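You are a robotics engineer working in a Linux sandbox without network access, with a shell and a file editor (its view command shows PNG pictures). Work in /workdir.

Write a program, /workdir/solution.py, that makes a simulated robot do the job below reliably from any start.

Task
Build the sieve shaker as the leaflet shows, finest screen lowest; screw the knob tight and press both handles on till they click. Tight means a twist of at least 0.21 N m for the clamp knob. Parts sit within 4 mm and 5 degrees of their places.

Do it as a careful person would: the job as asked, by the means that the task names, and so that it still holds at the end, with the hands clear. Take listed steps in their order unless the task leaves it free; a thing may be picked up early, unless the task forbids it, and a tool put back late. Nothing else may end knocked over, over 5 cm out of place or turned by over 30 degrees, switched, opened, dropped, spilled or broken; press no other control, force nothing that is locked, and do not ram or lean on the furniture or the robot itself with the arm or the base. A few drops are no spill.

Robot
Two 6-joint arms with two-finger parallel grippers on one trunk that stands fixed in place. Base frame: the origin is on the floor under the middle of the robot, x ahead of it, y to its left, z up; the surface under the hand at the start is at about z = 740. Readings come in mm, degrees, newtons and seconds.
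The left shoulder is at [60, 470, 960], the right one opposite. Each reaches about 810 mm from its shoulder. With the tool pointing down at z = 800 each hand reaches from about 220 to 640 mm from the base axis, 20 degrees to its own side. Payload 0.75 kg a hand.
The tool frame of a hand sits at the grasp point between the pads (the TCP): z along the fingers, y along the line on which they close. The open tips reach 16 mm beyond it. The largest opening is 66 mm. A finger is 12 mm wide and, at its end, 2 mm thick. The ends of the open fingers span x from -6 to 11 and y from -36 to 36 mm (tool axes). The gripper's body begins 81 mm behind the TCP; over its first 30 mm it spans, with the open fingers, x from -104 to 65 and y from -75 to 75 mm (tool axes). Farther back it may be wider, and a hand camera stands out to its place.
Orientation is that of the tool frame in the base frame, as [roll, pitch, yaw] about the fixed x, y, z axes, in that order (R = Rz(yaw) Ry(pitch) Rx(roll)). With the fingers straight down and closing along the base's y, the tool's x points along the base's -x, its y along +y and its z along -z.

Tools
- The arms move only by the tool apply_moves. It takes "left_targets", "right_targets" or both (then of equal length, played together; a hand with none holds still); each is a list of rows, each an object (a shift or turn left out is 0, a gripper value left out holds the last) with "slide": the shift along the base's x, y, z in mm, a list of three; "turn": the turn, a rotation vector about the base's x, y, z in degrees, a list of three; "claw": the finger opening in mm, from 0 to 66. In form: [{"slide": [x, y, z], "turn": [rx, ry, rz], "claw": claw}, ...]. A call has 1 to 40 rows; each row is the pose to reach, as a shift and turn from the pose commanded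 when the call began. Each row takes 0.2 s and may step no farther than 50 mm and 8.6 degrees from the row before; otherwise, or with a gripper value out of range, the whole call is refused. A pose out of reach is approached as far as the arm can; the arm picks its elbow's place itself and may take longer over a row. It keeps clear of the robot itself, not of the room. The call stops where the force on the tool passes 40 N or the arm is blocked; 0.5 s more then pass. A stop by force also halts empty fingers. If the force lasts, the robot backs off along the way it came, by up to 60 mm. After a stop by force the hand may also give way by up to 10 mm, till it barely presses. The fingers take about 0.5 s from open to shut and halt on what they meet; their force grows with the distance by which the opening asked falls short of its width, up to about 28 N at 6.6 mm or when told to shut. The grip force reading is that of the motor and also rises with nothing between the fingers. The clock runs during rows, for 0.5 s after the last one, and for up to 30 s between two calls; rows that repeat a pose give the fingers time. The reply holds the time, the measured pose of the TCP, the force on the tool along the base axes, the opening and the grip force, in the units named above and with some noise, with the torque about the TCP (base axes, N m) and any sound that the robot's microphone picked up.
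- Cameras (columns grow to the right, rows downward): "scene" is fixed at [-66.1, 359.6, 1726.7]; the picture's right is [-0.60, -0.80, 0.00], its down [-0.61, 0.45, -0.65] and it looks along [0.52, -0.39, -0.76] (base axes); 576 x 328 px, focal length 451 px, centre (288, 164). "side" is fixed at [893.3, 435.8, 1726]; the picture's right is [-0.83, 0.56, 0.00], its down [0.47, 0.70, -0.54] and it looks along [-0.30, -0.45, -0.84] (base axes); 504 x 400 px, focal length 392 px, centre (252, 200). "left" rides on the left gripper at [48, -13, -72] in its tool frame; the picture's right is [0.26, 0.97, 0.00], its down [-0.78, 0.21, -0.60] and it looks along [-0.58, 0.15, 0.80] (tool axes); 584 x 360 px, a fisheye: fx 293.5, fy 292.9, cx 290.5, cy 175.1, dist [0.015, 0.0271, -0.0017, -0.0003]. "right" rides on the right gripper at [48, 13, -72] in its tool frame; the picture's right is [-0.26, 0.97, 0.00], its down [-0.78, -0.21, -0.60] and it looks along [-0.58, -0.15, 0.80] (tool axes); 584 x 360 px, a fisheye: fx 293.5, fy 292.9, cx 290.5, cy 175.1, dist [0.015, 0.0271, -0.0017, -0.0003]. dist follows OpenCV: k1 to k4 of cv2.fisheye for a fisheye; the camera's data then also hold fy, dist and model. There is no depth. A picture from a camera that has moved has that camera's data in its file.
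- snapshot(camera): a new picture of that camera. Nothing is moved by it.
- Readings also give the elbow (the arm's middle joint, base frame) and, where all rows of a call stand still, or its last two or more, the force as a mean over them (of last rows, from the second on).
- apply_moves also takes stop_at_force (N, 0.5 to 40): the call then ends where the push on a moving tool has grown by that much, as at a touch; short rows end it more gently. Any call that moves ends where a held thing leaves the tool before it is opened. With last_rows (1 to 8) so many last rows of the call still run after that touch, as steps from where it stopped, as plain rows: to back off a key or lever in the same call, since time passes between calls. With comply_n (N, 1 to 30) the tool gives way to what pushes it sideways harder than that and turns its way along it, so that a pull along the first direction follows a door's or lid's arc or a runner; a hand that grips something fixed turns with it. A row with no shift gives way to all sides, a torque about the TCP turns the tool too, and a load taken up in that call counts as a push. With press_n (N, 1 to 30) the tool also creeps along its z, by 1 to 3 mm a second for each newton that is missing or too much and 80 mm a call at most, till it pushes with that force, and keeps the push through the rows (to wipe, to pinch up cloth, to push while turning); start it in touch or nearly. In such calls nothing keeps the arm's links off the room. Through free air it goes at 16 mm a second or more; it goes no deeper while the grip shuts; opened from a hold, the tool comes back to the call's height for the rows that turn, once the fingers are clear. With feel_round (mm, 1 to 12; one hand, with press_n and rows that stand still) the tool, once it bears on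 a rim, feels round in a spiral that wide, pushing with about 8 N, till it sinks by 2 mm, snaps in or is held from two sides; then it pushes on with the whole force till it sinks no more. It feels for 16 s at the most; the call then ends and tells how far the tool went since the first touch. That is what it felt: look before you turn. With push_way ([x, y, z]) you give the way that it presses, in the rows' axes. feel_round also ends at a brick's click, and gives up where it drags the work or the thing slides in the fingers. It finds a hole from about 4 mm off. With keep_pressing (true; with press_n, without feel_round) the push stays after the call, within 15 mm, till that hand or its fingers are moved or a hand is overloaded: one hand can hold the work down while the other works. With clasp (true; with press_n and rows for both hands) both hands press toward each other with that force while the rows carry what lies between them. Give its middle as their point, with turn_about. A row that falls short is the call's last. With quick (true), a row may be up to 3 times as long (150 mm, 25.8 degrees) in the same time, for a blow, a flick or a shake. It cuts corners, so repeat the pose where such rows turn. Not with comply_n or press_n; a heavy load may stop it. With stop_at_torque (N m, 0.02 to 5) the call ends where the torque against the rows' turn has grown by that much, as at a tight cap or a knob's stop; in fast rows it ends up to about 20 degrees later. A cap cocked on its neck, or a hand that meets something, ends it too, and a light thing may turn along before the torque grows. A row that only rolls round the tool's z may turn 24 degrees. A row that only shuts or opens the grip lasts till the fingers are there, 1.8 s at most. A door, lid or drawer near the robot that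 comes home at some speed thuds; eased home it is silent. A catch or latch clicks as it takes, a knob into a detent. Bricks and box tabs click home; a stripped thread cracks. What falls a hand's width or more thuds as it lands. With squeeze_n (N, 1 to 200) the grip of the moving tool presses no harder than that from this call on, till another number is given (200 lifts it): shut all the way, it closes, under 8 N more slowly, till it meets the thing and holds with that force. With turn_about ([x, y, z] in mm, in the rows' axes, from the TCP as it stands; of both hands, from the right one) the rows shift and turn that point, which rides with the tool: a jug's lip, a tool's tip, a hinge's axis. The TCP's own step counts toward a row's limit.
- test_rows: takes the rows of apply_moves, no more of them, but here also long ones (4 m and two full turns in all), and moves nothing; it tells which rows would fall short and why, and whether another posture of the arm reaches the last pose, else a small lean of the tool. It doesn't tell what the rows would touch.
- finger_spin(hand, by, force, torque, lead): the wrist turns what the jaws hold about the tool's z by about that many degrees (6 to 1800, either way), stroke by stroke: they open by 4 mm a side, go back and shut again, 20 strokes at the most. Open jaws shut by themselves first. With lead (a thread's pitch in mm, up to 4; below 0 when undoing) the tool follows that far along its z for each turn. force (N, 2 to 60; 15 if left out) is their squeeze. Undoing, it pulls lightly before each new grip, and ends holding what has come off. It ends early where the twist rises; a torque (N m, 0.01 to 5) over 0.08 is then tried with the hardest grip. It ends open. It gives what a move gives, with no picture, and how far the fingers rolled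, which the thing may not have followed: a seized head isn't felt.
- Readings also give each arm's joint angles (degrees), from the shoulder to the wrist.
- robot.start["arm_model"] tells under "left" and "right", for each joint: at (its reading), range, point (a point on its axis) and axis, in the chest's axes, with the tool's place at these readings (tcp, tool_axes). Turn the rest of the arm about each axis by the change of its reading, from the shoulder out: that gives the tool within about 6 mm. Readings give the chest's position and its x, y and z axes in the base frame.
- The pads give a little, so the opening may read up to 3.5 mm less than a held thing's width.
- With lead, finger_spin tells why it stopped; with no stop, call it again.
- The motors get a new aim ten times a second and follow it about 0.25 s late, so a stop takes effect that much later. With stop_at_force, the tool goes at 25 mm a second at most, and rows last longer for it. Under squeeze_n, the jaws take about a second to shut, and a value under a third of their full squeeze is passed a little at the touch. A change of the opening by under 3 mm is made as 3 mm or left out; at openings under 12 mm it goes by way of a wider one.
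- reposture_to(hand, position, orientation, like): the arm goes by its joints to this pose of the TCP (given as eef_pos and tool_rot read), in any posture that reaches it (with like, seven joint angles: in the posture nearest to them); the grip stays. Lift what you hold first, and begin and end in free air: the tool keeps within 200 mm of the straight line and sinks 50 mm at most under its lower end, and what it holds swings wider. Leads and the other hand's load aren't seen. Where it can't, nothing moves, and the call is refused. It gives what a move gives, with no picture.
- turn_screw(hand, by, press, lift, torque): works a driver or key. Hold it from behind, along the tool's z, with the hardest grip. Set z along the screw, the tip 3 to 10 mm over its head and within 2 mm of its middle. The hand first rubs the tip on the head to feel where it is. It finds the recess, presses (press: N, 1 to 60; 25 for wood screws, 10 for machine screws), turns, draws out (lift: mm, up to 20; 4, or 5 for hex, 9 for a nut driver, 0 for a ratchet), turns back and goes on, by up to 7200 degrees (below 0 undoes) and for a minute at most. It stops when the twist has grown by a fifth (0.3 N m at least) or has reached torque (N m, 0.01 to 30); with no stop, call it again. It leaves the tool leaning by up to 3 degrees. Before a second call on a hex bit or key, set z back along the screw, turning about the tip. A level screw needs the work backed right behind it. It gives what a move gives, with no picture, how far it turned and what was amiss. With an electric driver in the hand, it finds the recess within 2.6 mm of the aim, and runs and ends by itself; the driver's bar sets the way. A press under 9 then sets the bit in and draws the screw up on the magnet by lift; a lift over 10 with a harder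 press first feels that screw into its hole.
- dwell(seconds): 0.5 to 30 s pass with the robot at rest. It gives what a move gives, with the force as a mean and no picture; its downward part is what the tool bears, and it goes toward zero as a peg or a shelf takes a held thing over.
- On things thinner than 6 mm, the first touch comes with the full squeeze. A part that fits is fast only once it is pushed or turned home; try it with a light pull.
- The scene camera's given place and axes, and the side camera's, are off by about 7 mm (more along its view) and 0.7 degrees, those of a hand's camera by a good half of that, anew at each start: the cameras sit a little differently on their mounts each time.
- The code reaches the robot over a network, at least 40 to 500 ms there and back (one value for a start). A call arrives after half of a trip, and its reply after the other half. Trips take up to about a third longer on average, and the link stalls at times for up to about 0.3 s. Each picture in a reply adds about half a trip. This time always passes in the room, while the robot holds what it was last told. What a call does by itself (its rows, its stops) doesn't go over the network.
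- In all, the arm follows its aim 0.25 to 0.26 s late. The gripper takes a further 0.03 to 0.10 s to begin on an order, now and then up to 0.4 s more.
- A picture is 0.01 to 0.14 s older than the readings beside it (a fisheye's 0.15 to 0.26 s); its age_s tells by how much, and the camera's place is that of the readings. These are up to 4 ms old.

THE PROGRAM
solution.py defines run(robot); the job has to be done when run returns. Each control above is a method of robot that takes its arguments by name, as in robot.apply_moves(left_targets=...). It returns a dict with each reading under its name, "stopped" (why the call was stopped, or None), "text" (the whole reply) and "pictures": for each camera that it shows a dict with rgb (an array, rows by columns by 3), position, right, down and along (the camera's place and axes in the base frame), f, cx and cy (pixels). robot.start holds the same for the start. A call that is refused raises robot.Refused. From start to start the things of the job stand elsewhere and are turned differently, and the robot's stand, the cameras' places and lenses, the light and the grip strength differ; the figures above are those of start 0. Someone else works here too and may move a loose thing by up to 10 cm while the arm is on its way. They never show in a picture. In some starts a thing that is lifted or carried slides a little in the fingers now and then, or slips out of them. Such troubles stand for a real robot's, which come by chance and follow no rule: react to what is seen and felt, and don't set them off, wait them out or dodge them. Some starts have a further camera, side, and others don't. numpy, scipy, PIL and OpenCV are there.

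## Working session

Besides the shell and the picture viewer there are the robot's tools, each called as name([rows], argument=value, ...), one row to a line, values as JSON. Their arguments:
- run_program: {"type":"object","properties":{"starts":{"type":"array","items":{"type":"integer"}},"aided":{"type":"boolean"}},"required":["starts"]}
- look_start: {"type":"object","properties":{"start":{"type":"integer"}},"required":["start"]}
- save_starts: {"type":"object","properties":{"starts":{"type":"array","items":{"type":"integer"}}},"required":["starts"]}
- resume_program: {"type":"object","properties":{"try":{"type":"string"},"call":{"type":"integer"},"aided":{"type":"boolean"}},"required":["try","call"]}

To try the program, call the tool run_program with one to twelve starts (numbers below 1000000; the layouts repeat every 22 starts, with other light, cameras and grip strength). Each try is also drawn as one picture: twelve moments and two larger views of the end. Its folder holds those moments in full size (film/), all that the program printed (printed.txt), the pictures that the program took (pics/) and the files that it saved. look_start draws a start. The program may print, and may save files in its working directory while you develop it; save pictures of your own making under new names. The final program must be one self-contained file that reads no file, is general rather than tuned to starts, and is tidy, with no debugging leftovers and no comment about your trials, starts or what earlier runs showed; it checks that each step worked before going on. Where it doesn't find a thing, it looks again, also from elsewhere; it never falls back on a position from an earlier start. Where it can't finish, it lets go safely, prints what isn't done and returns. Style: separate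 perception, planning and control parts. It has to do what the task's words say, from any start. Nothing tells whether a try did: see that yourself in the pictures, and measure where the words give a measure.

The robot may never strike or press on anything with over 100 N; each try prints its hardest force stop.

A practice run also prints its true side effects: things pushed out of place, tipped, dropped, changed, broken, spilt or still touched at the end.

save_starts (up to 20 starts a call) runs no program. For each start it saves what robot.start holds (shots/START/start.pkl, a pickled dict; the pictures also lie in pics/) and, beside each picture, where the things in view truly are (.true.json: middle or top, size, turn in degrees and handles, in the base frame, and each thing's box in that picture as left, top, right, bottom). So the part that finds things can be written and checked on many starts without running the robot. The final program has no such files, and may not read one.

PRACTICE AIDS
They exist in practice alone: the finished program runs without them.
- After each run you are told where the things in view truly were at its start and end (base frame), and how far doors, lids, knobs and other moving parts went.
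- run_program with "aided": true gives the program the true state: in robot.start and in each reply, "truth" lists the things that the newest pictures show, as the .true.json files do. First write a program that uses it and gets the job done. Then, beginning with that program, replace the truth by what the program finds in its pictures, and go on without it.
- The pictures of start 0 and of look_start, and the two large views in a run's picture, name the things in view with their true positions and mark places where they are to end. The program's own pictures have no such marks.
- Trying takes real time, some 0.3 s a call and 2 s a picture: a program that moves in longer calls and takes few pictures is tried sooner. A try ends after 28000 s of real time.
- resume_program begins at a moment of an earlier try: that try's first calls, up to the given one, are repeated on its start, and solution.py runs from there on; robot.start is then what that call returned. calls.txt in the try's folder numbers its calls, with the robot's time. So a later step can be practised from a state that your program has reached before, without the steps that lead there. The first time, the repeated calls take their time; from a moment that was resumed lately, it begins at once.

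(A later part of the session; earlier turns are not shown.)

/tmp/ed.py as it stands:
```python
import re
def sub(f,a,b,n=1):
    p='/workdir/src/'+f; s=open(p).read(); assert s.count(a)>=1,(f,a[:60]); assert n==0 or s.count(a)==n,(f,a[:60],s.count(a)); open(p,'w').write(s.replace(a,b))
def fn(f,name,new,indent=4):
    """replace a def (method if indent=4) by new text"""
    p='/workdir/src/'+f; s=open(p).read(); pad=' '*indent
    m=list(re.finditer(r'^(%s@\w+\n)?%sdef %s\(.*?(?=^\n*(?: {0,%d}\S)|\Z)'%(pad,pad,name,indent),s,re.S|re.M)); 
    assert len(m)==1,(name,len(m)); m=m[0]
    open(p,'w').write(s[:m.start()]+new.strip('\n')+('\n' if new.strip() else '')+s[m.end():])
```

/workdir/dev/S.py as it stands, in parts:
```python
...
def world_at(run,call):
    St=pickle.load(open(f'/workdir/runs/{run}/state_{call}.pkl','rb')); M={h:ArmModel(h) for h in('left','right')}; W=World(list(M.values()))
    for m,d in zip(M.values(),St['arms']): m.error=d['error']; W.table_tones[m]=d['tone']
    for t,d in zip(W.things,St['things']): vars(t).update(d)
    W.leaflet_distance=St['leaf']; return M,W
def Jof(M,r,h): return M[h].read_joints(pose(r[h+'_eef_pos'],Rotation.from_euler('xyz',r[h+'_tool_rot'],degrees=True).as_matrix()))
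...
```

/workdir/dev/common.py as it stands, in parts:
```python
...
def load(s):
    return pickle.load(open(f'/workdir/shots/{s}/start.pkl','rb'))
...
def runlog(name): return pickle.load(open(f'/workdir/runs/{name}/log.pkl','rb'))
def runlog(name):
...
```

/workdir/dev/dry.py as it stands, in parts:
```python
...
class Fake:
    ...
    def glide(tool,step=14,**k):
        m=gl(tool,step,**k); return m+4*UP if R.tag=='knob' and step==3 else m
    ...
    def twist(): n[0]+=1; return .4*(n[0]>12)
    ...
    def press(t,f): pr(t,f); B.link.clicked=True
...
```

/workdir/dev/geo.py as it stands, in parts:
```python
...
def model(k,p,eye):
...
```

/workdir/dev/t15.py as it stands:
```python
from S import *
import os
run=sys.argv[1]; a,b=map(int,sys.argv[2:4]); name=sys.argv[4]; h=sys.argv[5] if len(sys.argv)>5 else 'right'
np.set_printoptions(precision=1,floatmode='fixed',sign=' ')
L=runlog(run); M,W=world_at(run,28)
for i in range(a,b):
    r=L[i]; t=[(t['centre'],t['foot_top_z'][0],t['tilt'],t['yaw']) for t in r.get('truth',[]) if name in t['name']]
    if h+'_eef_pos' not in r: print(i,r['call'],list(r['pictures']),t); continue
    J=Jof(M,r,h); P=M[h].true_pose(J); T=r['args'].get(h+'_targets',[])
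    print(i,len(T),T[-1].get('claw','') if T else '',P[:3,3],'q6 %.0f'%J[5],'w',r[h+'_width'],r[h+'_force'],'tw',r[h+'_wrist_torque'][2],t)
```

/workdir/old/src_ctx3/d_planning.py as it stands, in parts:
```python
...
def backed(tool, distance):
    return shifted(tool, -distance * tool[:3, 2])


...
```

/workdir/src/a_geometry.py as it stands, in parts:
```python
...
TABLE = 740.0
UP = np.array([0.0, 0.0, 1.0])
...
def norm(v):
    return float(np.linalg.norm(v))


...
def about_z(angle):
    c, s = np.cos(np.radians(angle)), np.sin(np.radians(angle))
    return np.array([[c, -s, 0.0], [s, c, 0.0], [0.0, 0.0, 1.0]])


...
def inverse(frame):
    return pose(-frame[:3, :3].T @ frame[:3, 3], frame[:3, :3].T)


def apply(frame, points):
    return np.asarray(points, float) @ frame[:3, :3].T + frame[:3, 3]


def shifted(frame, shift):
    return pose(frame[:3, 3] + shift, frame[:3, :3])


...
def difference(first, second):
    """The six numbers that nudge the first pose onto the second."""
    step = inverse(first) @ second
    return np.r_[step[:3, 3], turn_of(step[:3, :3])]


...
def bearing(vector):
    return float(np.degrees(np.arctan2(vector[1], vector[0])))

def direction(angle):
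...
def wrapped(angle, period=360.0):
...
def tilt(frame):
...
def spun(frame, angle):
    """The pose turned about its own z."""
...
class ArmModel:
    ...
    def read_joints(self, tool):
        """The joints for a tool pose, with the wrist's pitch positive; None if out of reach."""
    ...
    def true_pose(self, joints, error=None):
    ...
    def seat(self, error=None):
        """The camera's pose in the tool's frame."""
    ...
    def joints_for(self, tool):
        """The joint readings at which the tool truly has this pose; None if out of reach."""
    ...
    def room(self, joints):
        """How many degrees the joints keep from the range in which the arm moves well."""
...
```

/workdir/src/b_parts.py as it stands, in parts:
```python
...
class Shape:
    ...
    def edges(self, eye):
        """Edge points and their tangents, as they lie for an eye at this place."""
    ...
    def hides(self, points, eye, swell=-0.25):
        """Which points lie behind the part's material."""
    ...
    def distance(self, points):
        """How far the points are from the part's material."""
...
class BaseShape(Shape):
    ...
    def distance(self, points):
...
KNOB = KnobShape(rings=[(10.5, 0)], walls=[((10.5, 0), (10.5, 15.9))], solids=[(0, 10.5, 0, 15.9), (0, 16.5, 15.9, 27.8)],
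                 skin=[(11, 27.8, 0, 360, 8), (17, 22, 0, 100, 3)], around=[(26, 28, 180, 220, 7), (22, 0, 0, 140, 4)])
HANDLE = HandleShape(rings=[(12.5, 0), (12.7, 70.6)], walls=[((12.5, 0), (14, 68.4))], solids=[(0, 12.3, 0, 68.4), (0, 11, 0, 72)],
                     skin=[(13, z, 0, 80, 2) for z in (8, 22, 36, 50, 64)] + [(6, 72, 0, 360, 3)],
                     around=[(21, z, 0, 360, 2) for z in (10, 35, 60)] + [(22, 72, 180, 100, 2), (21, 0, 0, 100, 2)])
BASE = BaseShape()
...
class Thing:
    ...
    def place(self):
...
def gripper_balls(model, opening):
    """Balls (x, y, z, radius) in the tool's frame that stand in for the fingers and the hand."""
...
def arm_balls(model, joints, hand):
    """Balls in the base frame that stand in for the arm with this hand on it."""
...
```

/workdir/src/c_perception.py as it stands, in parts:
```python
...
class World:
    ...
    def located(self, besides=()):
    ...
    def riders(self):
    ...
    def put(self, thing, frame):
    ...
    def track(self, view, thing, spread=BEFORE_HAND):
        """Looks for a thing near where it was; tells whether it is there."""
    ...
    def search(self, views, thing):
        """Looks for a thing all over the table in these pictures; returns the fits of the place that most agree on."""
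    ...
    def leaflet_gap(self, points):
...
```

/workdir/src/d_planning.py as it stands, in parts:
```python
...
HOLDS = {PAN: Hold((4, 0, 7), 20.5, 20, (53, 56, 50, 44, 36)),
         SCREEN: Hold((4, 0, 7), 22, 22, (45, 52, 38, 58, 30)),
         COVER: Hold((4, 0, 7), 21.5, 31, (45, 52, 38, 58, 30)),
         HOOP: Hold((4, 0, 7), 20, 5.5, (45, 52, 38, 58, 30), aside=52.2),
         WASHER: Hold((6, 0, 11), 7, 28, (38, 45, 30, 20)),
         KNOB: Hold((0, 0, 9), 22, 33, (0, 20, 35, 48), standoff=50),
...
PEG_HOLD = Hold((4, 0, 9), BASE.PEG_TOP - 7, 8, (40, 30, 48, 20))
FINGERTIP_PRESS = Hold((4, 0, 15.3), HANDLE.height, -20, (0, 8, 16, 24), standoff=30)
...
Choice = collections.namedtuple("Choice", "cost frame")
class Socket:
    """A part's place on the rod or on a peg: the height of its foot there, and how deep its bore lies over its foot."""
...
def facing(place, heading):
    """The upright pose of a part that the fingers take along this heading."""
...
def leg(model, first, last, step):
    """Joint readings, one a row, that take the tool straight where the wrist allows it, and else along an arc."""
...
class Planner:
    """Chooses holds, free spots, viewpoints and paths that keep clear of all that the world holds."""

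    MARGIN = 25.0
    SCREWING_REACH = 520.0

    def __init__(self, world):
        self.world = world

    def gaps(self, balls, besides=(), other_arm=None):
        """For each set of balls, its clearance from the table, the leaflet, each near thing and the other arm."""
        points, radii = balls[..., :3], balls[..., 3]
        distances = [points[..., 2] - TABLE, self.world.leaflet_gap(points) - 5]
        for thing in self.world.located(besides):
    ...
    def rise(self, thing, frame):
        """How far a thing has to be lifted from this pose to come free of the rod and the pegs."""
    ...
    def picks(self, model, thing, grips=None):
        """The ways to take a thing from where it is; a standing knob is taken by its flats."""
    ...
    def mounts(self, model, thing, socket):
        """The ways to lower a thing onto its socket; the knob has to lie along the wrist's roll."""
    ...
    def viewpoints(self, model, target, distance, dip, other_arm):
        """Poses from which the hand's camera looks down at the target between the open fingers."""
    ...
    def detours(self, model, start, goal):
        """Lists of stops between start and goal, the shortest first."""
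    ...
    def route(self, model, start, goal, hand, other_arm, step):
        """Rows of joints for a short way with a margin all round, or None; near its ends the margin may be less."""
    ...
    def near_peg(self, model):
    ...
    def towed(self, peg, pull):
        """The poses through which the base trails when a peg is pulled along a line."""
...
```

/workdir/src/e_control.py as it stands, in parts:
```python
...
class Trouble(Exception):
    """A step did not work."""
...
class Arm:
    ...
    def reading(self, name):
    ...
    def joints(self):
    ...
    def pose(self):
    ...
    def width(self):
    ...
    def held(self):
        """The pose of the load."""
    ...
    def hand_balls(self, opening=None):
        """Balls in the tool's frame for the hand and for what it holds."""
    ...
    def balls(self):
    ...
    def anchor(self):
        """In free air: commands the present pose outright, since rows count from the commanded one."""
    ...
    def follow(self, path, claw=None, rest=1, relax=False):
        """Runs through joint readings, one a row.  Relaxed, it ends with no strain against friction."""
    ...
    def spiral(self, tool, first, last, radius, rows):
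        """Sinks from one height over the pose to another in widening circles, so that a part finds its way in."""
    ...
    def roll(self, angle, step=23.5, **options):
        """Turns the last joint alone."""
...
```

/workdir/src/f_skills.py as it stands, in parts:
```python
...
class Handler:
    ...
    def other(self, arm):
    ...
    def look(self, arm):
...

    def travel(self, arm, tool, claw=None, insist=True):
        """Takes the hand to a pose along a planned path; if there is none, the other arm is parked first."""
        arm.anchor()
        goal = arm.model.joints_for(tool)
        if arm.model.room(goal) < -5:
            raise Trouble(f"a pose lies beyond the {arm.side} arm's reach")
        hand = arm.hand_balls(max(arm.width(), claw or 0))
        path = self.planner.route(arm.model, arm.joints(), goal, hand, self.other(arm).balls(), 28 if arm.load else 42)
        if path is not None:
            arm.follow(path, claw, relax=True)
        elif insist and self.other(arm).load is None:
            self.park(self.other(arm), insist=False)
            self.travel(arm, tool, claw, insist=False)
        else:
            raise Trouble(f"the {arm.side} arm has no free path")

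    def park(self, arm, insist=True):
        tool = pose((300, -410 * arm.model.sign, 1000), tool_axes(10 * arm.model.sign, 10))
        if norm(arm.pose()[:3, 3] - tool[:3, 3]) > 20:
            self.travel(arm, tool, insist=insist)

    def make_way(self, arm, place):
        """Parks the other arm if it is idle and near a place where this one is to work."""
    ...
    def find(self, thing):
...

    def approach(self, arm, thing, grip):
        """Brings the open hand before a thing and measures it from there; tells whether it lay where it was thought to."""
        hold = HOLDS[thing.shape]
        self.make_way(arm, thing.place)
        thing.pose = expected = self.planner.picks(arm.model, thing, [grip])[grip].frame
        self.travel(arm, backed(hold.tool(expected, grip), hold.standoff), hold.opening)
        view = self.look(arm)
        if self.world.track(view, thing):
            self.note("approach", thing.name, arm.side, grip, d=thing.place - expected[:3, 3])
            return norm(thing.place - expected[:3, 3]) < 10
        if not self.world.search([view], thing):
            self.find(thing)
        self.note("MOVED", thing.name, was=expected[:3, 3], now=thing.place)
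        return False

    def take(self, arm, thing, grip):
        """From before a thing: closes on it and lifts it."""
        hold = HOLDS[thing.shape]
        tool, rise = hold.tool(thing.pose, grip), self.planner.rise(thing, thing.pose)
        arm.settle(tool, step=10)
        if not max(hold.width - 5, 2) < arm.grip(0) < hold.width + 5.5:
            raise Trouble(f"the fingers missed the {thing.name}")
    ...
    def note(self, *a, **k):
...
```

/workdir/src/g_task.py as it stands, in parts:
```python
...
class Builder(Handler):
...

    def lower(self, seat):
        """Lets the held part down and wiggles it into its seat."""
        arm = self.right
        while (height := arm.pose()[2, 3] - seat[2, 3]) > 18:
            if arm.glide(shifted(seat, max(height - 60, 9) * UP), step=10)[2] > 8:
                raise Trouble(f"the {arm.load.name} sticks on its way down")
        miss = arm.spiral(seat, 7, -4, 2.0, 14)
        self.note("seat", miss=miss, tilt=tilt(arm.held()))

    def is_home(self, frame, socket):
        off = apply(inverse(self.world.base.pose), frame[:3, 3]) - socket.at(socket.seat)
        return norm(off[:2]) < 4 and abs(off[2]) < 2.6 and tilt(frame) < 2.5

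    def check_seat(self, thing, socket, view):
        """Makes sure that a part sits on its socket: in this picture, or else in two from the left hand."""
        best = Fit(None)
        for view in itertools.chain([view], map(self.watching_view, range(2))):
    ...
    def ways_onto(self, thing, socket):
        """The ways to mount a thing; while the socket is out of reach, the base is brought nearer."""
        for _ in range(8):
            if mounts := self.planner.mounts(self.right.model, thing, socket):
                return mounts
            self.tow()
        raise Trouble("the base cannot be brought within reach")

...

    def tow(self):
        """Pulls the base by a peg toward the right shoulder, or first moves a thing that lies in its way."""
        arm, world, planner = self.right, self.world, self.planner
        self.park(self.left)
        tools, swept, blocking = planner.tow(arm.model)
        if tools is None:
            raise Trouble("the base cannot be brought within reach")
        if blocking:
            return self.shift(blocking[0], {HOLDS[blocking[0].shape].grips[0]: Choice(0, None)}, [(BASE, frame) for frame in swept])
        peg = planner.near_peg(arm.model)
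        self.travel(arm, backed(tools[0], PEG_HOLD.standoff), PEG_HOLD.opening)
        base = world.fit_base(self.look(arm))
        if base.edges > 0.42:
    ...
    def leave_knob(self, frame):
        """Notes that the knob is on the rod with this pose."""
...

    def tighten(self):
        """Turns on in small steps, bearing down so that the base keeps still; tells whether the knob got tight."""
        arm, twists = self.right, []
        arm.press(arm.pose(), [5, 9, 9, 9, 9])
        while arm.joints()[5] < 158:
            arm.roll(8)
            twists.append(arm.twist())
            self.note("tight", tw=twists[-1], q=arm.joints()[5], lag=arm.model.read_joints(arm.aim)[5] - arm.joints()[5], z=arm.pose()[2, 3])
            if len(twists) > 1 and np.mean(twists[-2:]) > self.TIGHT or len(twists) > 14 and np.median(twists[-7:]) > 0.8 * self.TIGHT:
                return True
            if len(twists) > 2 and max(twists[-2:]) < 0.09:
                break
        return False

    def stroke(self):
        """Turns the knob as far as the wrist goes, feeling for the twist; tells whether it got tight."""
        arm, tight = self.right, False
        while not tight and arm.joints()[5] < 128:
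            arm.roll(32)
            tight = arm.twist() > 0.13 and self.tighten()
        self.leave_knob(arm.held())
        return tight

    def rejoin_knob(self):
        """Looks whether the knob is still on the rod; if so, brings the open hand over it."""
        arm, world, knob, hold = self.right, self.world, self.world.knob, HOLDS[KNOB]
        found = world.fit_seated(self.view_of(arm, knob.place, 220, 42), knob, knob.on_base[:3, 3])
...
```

View /workdir/v/a.png

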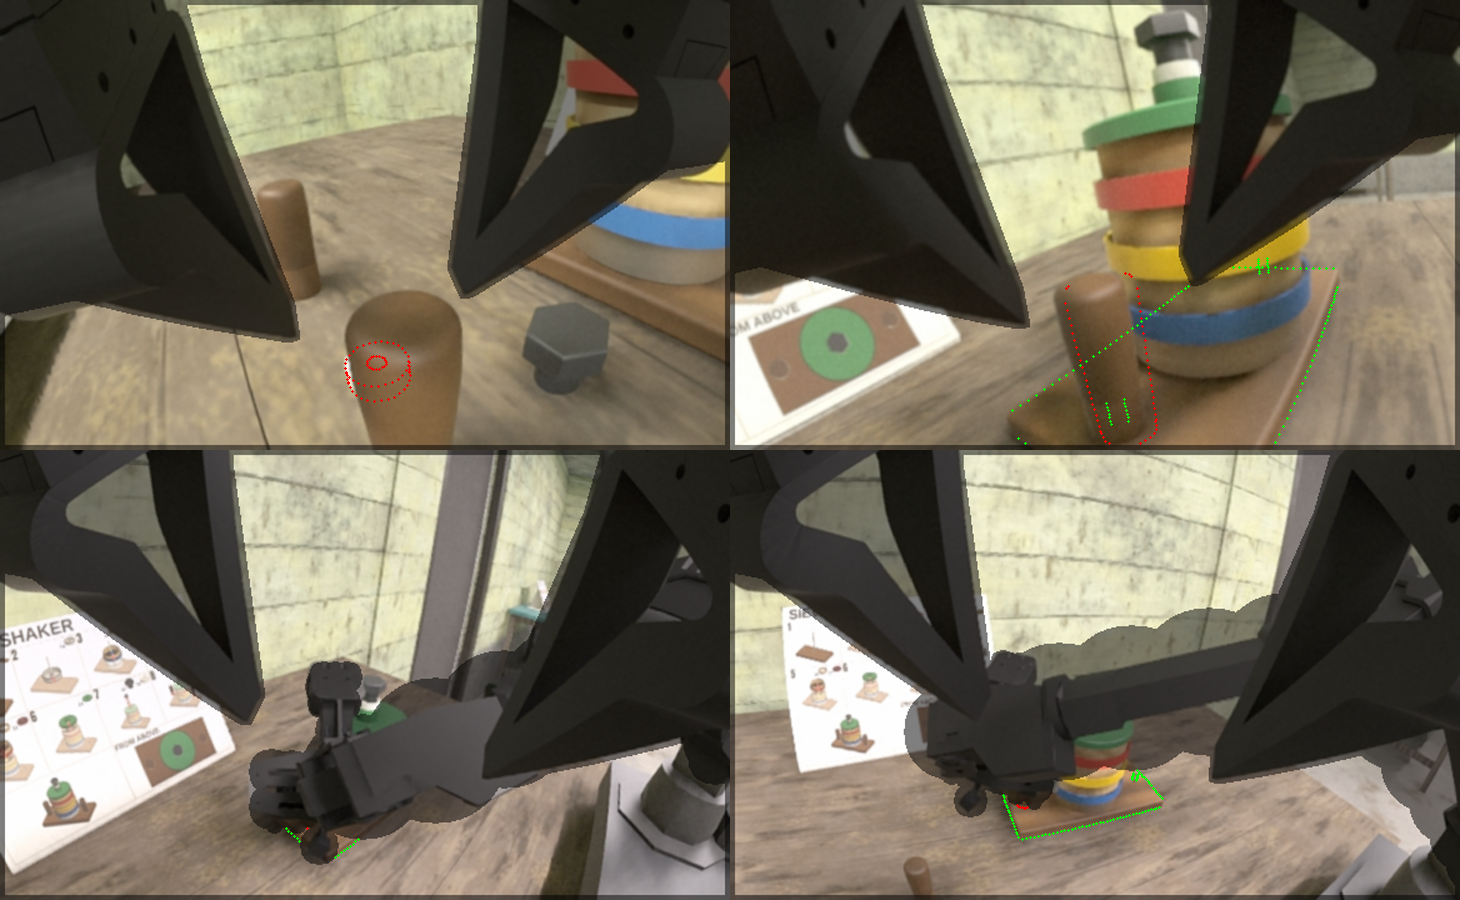

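```bash
cd /workdir/dev; python t15.py 022_start0 254 261 cover | cut -c1-150; python t15.py 022_start0 282 287 cover | cut -c1-150;python t15.py 022_start0 308 314 cover | cut -c1-150; python t15.py 022_start0 258 260 base | cut -c1-150; cat > t20.py <<'EOF'
from S import *
run='022_start12'; L=runlog(run); M,W=world_at(run,424); P=Planner(W); m=M['right']
tools,swept,bl=P.tow(m); peg=P.near_peg(m); print(peg,tools[-1][:3,3],swept[-1][:3,3],bearing(swept[-1][:,0]))
W.put(W.base,P.towed(peg,(apply(m.true_pose(Jof(M,L[431],'right')),PEG_HOLD.pad)-peg)*(1,1,0))[-1]); print(W.base.place,bearing(W.base.pose[:,0]))
q=Jof(M,L[434],'right'); oa=arm_balls(M['left'],Jof(M,L[434],'left'),gripper_balls(M['left'],66)); hand=gripper_balls(m,66)
print(q,P.gaps(arm_balls(m,q,hand)[None],(),oa).T)
vp=next(P.viewpoints(m,apply(W.base.pose,(0,0,60)),300,42,oa)); g=m.joints_for(vp); print(vp[:3,3],g,P.gaps(arm_balls(m,g,hand)[None],(),oa).T)
for k,vias in enumerate(P.detours(m,q,g)):
    st=[q,*vias,g]; path=[j for a,b in zip(st,st[1:]) for j in leg(m,a,b,20)]
    G=P.gaps(np.array([arm_balls(m,j,hand) for j in path]),(),oa)
    if k<12: print(k,len(vias),G.min(1).round(0),G.min(0).argmin(),len(path))
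EOF
python t20.py
```

```text
254 0  [ 559.9 -107.3  984.8] q6 42 w 28.9 [1.8, 1.8, 0.1] tw -0.12 [([571.0, -104.0, 967.0], 952.0, 0, -50.0)]
255 snapshot ['left'] [([571.0, -104.0, 967.0], 952.0, 0, -50.0)]
256 5  [ 559.2 -107.8  965.9] q6 45 w 28.9 [1.1, 0.7, 2.4] tw -0.17 [([570.0, -105.0, 948.0], 933.0, 0, -51.0)]
257 25  [ 558.6 -109.2  953.5] q6 46 w 28.9 [-5.9, -6.6, -0.6] tw 0.03 [([569.0, -106.0, 936.0], 920.0, 1, -51.0)]
258 2  [ 560.3 -108.2  952.2] q6 47 w 28.9 [-3.5, -2.2, 1.8] tw -0.19 [([571.0, -105.0, 935.0], 920.0, 0, -51.0)]
259 4  [ 561.1 -108.8  936.3] q6 50 w 28.9 [-4.7, -2.3, 10.1] tw -0.19 [([572.0, -106.0, 919.0], 904.0, 0, -51.0)]
260 9  [ 560.5 -108.3  993.7] q6 41 w 28.9 [0.4, -0.2, -6.7] tw 0.13 [([571.0, -105.0, 976.0], 961.0, 0, -51.0)]
282 5  [ 558.9 -108.0  962.7] q6 44 w 28.9 [-1.5, -1.3, 1.7] tw -0.07 [([570.0, -105.0, 947.0], 932.0, 1, -50.0)]
283 25  [ 558.5 -109.0  952.4] q6 46 w 28.9 [-7.4, -7.6, -1.7] tw 0.06 [([570.0, -106.0, 937.0], 921.0, 1, -51.0)]
284 3  [ 559.9 -108.4  948.8] q6 46 w 28.9 [-4.6, -4.5, 1.3] tw -0.16 [([571.0, -106.0, 933.0], 918.0, 1, -51.0)]
285 4  [ 561.5 -108.6  934.4] q6 50 w 28.9 [-5.2, -3.8, 10.6] tw -0.06 [([572.0, -106.0, 919.0], 904.0, 0, -50.0)]
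286 9  [ 560.5 -107.9  991.4] q6 41 w 28.9 [1.2, -0.3, -6.6] tw 0.15 [([572.0, -105.0, 976.0], 961.0, 0, -50.0)]
308 5  [ 558.6 -108.2  964.5] q6 45 w 28.9 [1.7, 1.7, 2.1] tw -0.16 [([570.0, -105.0, 948.0], 933.0, 0, -50.0)]
309 25  [ 557.7 -108.8  952.1] q6 46 w 28.9 [-7.5, -6.7, -1.4] tw 0.03 [([569.0, -106.0, 936.0], 920.0, 1, -50.0)]
310 2  [ 558.3 -108.5  948.3] q6 47 w 28.9 [-2.6, -3.2, 1.2] tw 0.11 [([570.0, -105.0, 932.0], 917.0, 0, -49.0)]
311 4  [ 558.7 -108.4  926.8] q6 50 w 28.9 [1.5, 2.3, 2.8] tw -0.17 [([570.0, -105.0, 910.0], 895.0, 0, -50.0)]
312 15  [ 558.8 -108.8  916.8] q6 53 w 28.9 [5.8, 5.0, -0.4] tw -0.03 [([571.0, -106.0, 900.0], 886.0, 0, -49.0)]
313 1  [ 559.0 -108.8  916.8] q6 53 w 28.9 [4.5, 5.1, 2.0] tw -0.26 [([571.0, -106.0, 900.0], 886.0, 0, -49.0)]
258 2  [ 560.3 -108.2  952.2] q6 47 w 28.9 [-3.5, -2.2, 1.8] tw -0.19 [([570.0, -106.0, 838.0], 740.0, 0, -95.0)]
259 4  [ 561.1 -108.8  936.3] q6 50 w 28.9 [-4.7, -2.3, 10.1] tw -0.19 [([571.0, -106.0, 838.0], 740.0, 0, -95.0)]
[ 452.13 -343.56  740.  ] [ 557.92 -558.24  781.47] [ 567.25 -460.26  740.  ] -94.15733197206315
[ 570.79 -453.04  740.  ] -94.12260041655308
[  2.85  21.66 117.84 -75.06  25.61 106.52] [[ 76.88 251.61  17.45  -3.83  -3.64  -3.03  21.98  -3.26   0.25  -3.22  27.38  17.68  25.52 730.03]]
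[ 415.23 -461.63  952.1 ] [ -1.18  -8.33 122.96   5.43  46.43 -13.57] [[175.   304.58 163.41 136.14 112.45  97.65 144.23 123.26 104.35 147.58 175.14 134.87 131.73 718.6 ]]
0 0 [ 81. 254.  21.  -3.  -4.  -5.  24.  -3.  -3.  -2.  31.  20.  27. 719.] 4 16
1 1 [ 89. 252.  29.   2.  -4.  -5.  22.  -3.  -3.   5.  39.  12.  10. 719.] 4 17
2 1 [ 81. 254.  21.  -3.  -4.  -5.  24.  -3.  -3.  -2.  31.  20.  27. 719.] 4 17
3 2 [ 89. 252.  29.   2.  -4.  -5.  22.  -3.  -3.   5.  39.  12.  10. 719.] 4 18
4 1 [ 85. 252.  25.  -2.  -4.  -5.  22.  -3.  -3.   1.  35.  12.   9. 719.] 3 19
5 1 [ 81. 254.  21.  -3.  -4.  -5.  24.  -3.  -3.  -2.  31.  20.  27. 719.] 4 17
6 2 [ 85. 252.  25.  -2.  -4.  -5.  22.  -3.  -3.   1.  35.  12.   9. 719.] 3 20
7 1 [ 85. 254.  25.  -2.  -4.  -5.  25.  -3.  -3.   1.  35.  18.  25. 719.] 0 20
8 1 [ 81. 254.  21.  -3.  -4.  -5.  24.  -3.  -3.  -2.  31.  20.  27. 719.] 4 17
9 2 [ 85. 254.  25.  -2.  -4.  -5.  25.  -3.  -3.   1.  35.  18.  25. 719.] 0 21
10 2 [ 85. 254.  25.  -2.  -4.  -5.  25.  -3.  -3.   1.  35.  18.  25. 715.] 0 24
11 1 [ 85. 250.  25.  -2.  -4.  -5.  22.  -3.  -3.   1.  35.  12.  10. 719.] 3 22
```

```bash
cd /workdir/dev; cat > t21.py <<'EOF'
from S import *
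import re
np.set_printoptions(precision=0,floatmode='fixed',sign=' ')
for run in sys.argv[1:]:
    L=runlog(run); M,W=world_at(run,28)
    for l in open(f'../runs/{run}/notes.txt'):
        if ' # ' in l and 'left the tool' in l:
            i=int(l.split()[0]); h='left' if 'left hand' in l else 'right'; P=M[h].true_pose(Jof(M,L[i],h))
            near=lambda r:min(r['truth'],key=lambda t:norm(np.array(t['centre'])-P[:3,3]))
            j=i
            while L[j]['args'].get(h+'_targets',[{}])[-1].get('claw')!=0: j-=1
            t0,t1=near(L[i-1]),near(L[i+2]); P0=M[h].true_pose(Jof(M,L[j],h))
            print(run,i,L[i]['tag'],h,'calls since grip',i-j,'dt %.1f'%(L[i]['t']-L[j]['t']),'grip at',P0[:3,3],'lost at',P[:3,3],t0['name'],t0['centre'],'->',t1['name'],t1['centre'],t1['tilt'])
EOF
python t21.py 022_start0 022_start6 022_start8 022_start12 021_start1 021_start3 021_start5 021_start7 021_start10; cat t14.py | head -30
```

```text
022_start0 127 medium screen left calls since grip 2 dt 4.1 grip at [ 521.  340.  770.] lost at [ 423.  173.  799.] wooden handle [405.0, 17.0, 776.0] -> medium screen [461.0, 221.0, 755.0] 0
022_start6 93 hoop 1 right calls since grip 2 dt 3.2 grip at [ 375.   96.  771.] lost at [ 373.   94.  796.] wooden hoop [406.0, 49.0, 756.0] -> wooden hoop [406.0, 49.0, 755.0] 0
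022_start8 76 hoop 1 left calls since grip 2 dt 3.9 grip at [ 654.  151.  770.] lost at [ 516.  162.  795.] wooden hoop [607.0, 117.0, 781.0] -> wooden hoop [535.0, 127.0, 755.0] 0
022_start12 105 hoop 1 right calls since grip 1 dt 1.8 grip at [ 372.  101.  769.] lost at [ 372.  100.  794.] wooden hoop [409.0, 57.0, 758.0] -> wooden hoop [408.0, 60.0, 755.0] 0
021_start7 110 medium screen left calls since grip 2 dt 4.7 grip at [ 449.  324.  770.] lost at [ 417.  152.  797.] medium screen [456.0, 320.0, 784.0] -> medium screen [436.0, 206.0, 755.0] 0
from S import *
def score(m,views,step):
    out=[]
    for v in views:
        g=[line_points(*both_fingers(np.array([a,b]),v.opening)[f],c) for a,b,c,lo in FINGER_EDGES for f in (0,1) if v.opening>=lo or (f==0)!=(m.sign>0)]
        p,t=[np.vstack(x) for x in zip(*g)]; v.pose=pose(m.drawn_seat[:3,3]+step[:3],turn(step[3:])@m.drawn_seat[:3,:3]); v.eye=v.pose[:3,3]
        out.append(v.edgeness(*v.pixels_and_normals(p,t),0).mean())
    return np.array(out)
def own_views(L,h):
    m=ArmModel(h); M={h:m}; idx=[i for i,r in enumerate(L[:30]) if r['call']=='snapshot' and h in r['pictures']]
    vs=[]
    for i in idx:
        j=i
        while 'left_eef_pos' not in L[j]: j-=1
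        vs.append(View(L[i]['pictures'][h],m,Jof(M,L[j],h),L[j][h+'_width']))
    return m,vs
if __name__=='__main__':
  for run in sys.argv[1:]:
    L=runlog(run); M,W=world_at(run,28)
    for h in('left','right'):
        m,vs=own_views(L,h); used=M[h].error[m.SEAT]; s0=score(m,vs,used); measure_seat(m,vs); print(run,h,'used',used,'%.2f'%s0.mean(),'| now',m.error[m.SEAT],'%.2f'%score(m,vs,m.error[m.SEAT]).mean())
```

```bash
cd /workdir; python - <<'EOF'
import sys; sys.path.insert(0,'/tmp')
from ed import *
# ---- planner
fn('d_planning.py','choices','''
    def is_hidden(self, thing, place, eye):
        """Whether another thing stands between the eye and a small thing at this place."""
        frames = [(other.shape, inverse(other.pose)) for other in self.world.located([thing]) if thing.shape.radius < 30]
        return any(shape.hides(apply(frame, [place]), apply(frame, eye), 4)[0] for shape, frame in frames if shape is not BASE)

    def choices(self, model, thing, frame, grips=None, hold=None, spins=None):
        """For each grip, the best turn of the thing about its axis for the hand to take it from this pose or leave it there."""
        hold = hold or HOLDS[thing.shape]
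        hand = gripper_balls(model, hold.opening)
        lying = abs(tilt(frame) - 90) < 30
        ahead = bearing((-UP if lying else direction(bearing(frame[:3, 3] - model.shoulder))) @ frame[:3, :3]) - 90
        swings = [0] if lying else np.arange(-80, 81, 10) if spins is None else wrapped(spins - ahead)
        heights = np.arange(self.rise(thing, frame) if hold is not FINGERTIP_PRESS else 0, 0, -35)
        best = {}
        for grip, swing in itertools.product(hold.grips if grips is None else grips, swings):
            turned = spun(frame, ahead + swing + 180 * (grip[0] < 0 and not lying) - 180 * (grip[0] < 0 and lying))
            tool = hold.tool(turned, grip)
            stops = [backed(tool, share * hold.standoff) for share in (0, 0.5, 1)] + [shifted(tool, height * UP) for height in heights]
            cost = self.cost(model, stops, hand, [thing]) + (swing / 40) ** 2 + 0.5 * hold.leans.index(grip[0])
            if cost < best.get(grip, (np.inf,))[0]:
                cost += 6 * self.is_hidden(thing, apply(frame, hold.height * UP), apply(stops[2], model.seat()[:3, 3]))
            if cost < best.get(grip, (np.inf,))[0]:
                best[grip] = Choice(cost, turned)
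        return best
''')
sub('d_planning.py',"spun(frame, ahead + swing + 180 * (grip[0] < 0 and not lying) - 180 * (grip[0] < 0 and lying))","spun(frame, ahead + swing + 180 * (grip[0] < 0))")
fn('d_planning.py','tow','''
    def tows(self, model, farthest):
        """Pulls on the near peg that leave the base across the arm and within reach: penalty, end, swept poses, things in the way."""
        base, peg = self.world.base, self.near_peg(model)
        loose = self.world.located([base] + self.world.riders())
        outline = BASE.edges(UP * 1e4)[0][:, :2]
        outline = np.c_[outline, np.full(len(outline), 5)]
        ways = []
        for end in np.mgrid[440:660:20, -560:-140:20, TABLE:TABLE + 1].reshape(3, -1).T:
            swept = self.towed(peg, end - peg)
            reach = norm((swept[-1][:3, 3] - model.shoulder)[:2])
            rim = np.array([apply(frame, outline) for frame in swept])
            if not 440 < reach < farthest or rim[..., 0].min() < 350 or norm(end - peg) < 20:
                continue
            if self.world.leaflet_gap(rim).min() < min(12, self.world.leaflet_gap(rim[0]).min()) or self.world.leaflet_gap(swept[-1][:3, 3]) < 150:
                continue
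            blocking = [thing for thing in loose if min(BASE.distance(apply(inverse(frame), thing.place + 5 * UP)) for frame in swept)
                        < thing.shape.radius + 14]
            askew = abs(wrapped(bearing(swept[-1][:, 0]) - bearing(swept[-1][:3, 3] - model.shoulder) - 90, 180))
            ways.append((10 * len(blocking) + askew / 8 + (askew / 20) ** 2 + norm(end - peg) / 40, end, swept, blocking))
        return sorted(ways, key=lambda way: way[0])

    def towing_hand(self, model, frame, place, grip, swing, blocking):
        """The cost and the pose of the hand on the peg at this place, were the base to have this pose."""
        base, now = self.world.base, self.world.base.pose
        tool = PEG_HOLD.tool(facing(place, bearing(place - model.shoulder) + swing), grip)
        self.world.put(base, frame)
        cost = self.cost(model, [tool, backed(tool, PEG_HOLD.standoff)], gripper_balls(model, PEG_HOLD.opening), blocking)
        self.world.put(base, now)
        return Choice(cost + (swing / 40) ** 2, tool)

    def tow(self, model, farthest):
        """The best way to tow the base: hand poses, swept poses and things in the way."""
        best = (np.inf, None, None, None)
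        for (penalty, end, swept, blocking), grip in itertools.product(self.tows(model, farthest)[:16], PEG_HOLD.grips):
            if penalty + 3 > best[0]:
                break
            stops = list(zip([self.world.base.pose] + swept, np.linspace(self.near_peg(model), end, len(swept) + 1)))
            first, last = (min(range(-60, 61, 15), key=lambda swing: self.towing_hand(model, *stop, grip, swing, blocking).cost)
                           for stop in (stops[0], stops[-1]))
            costs, tools = zip(*(self.towing_hand(model, *stop, grip, swing, blocking)
                                 for stop, swing in zip(stops, np.linspace(first, last, len(stops)))))
            best = min(best, (penalty + max(costs), tools, swept, blocking), key=lambda way: way[0])
        return best[1:]
''')
sub('d_planning.py',"    SCREWING_REACH = 520.0\n","")
# ---- builder
sub('g_task.py',"            self.tow()\n","            self.tow(600 if thing.shape is HANDLE else 520)\n")
sub('g_task.py','''    def tow(self):
        """Pulls the base by a peg toward the right shoulder, or first moves a thing that lies in its way."""''','''    def tow(self, farthest):
        """Pulls the base by a peg to within this distance of the right shoulder, or first moves a thing that lies in its way."""''')
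sub('g_task.py',"planner.tow(arm.model)","planner.tow(arm.model, farthest)")
fn('g_task.py','lower','''
    def lower(self, seat):
        """Lets the held part down, wiggling it past any catch and into its seat."""
        arm = self.right
        for _ in range(9):
            height = arm.pose()[2, 3] - seat[2, 3]
            if height < 14:
                miss = arm.spiral(seat, 7, -4, 2.0, 14)
                self.note("seat", miss=miss, tilt=tilt(arm.held()))
                return
            if arm.glide(shifted(seat, max(height - 36, 7) * UP), step=9)[2] > 6:
                height = arm.pose()[2, 3] - seat[2, 3]
                self.note("CATCH", height=height)
                arm.spiral(seat, height + 1, max(height - 8, 0), 2.2, 18)
        raise Trouble(f"the {arm.load.name} sticks on its way down")
''')
fn('g_task.py','tighten','''
    def tighten(self):
        """Turns on in small steps; tells whether the knob got tight."""
        arm, twists = self.right, []
        while arm.joints()[5] < 158:
            arm.roll(8)
            twists.append(arm.twist())
            self.note("tight", tw=twists[-1], q=arm.joints()[5], lag=arm.model.read_joints(arm.aim)[5] - arm.joints()[5], z=arm.pose()[2, 3])
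            if len(twists) > 1 and np.mean(twists[-2:]) > self.TIGHT or len(twists) > 14 and np.median(twists[-7:]) > 0.8 * self.TIGHT:
                return True
            if len(twists) > 2 and max(twists[-2:]) < 0.11:
                break
        return False
''')
fn('g_task.py','stroke','''
    def stroke(self):
        """Turns the knob as far as the wrist goes, bearing down so that the base keeps still; tells whether it got tight."""
        arm, tight = self.right, False
        arm.press(arm.pose(), [5, 9, 9])
        while not tight and arm.joints()[5] < 135:
            arm.roll(23)
            self.note("tw", tw=arm.twist(), z=arm.pose()[2, 3], f=arm.reading("force")[2])
            tight = arm.twist() > 0.16 and self.tighten()
        self.leave_knob(arm.held())
        return tight
''')
# ---- handler
fn('f_skills.py','travel','''
    def travel(self, arm, tool, claw=None, insist=True):
        """Takes the hand to a pose along a planned path; if there is none, it makes room and plans again."""
        arm.anchor()
        goal = arm.model.joints_for(tool)
        if arm.model.room(goal) < -5:
            raise Trouble(f"a pose lies beyond the {arm.side} arm's reach")
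        hand = arm.hand_balls(max(arm.width(), claw or 0))
        path = self.planner.route(arm.model, arm.joints(), goal, hand, self.other(arm).balls(), 28 if arm.load else 42)
        if path is not None:
            return arm.follow(path, claw, relax=True)
        if not insist:
            raise Trouble(f"the {arm.side} arm has no free path")
        self.note("NO PATH", arm.side)
        if self.other(arm).load is None:
            self.park(self.other(arm), insist=False)
        if arm.load is None and arm.pose()[2, 3] < 950:
            arm.glide(backed(arm.pose(), 40))
        self.travel(arm, tool, claw, insist=False)
''')
fn('f_skills.py','approach','''
    def approach(self, arm, thing, grip):
        """Brings the open hand before a thing and measures it; tells whether it lay where it was thought to."""
        hold = HOLDS[thing.shape]
        self.make_way(arm, thing.place)
        expected = self.planner.picks(arm.model, thing, [grip])[grip].frame
        before = backed(hold.tool(expected, grip), hold.standoff)
        self.travel(arm, before, hold.opening)
        view = self.look(arm)
        if not (self.world.track(view, thing) or self.world.search([view], thing)):
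            self.find(thing)
        way = difference(expected, thing.pose)
        self.note("approach" if norm(way[:3]) < 10 else "MOVED", thing.name, arm.side, grip, d=thing.place - expected[:3, 3])
        if norm(way[:3]) > 10 or tilt(inverse(expected) @ thing.pose) > 12:
            return False
        spin = bearing((inverse(thing.pose) @ expected)[:, 0])
        thing.pose = spun(thing.pose, spin - (wrapped(spin, KNOB.period) if thing.shape is KNOB and thing.stands else 0))
        if norm(arm.pose()[:3, 3] - before[:3, 3]) > 15:
            self.travel(arm, before, hold.opening)
        return True
''')
EOF
cat > dev/t22.py <<'EOF'
from S import *
run='022_start12'; M,W=world_at(run,424); P=Planner(W); m=M['right']; rng=np.random.default_rng(int(sys.argv[1]))
socks=[Socket(BASE.DECK,0,peg,BASE.PEG_TOP) for peg in BASE.pegs]
cases=[(538,-292,-148)]+[(rng.uniform(500,610),rng.uniform(-420,-230),rng.uniform(-180,0)) for _ in range(14)]
for x,y,a in cases:
    W.put(W.base,pose((x,y,TABLE),about_z(a))); out=[]; t=time.process_time(); res='OK'
    for k in range(5):
        if all(P.mounts(m,W.handles[0],s) for s in socks): break
        tools,swept,bl=P.tow(m,600)
        if tools is None: res='NONE'; break
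        W.put(W.base,swept[-1]); out.append('(%.0f %.0f %.0f b%d)'%(*W.base.place[:2],bearing(W.base.pose[:,0]),len(bl)))
    else: res='LOOP'
    print('%.0f %.0f %.0f'%(x,y,a),*out,res,'%.0fs'%(time.process_time()-t))
EOF
cd dev; python t22.py 0
```

```text
538 -292 -148 (631 -400 -85 b0) OK 4s
570 -369 -173 (653 -466 -109 b0) OK 3s
502 -265 -16 OK 1s
567 -281 -82 OK 1s
603 -265 -180 (610 -465 -108 b0) OK 3s
594 -414 -49 OK 1s
519 -256 -83 (545 -266 -70 b1) OK 3s
533 -340 -175 (658 -442 -100 b0) OK 3s
514 -293 -64 (504 -270 -64 b1) OK 3s
568 -347 -1 (654 -466 70 b0) OK 4s
608 -290 -63 OK 1s
576 -346 -156 (648 -460 -95 b0) OK 3s
579 -320 -124 OK 0s
553 -251 -12 OK 0s
539 -311 -122 OK 0s
```

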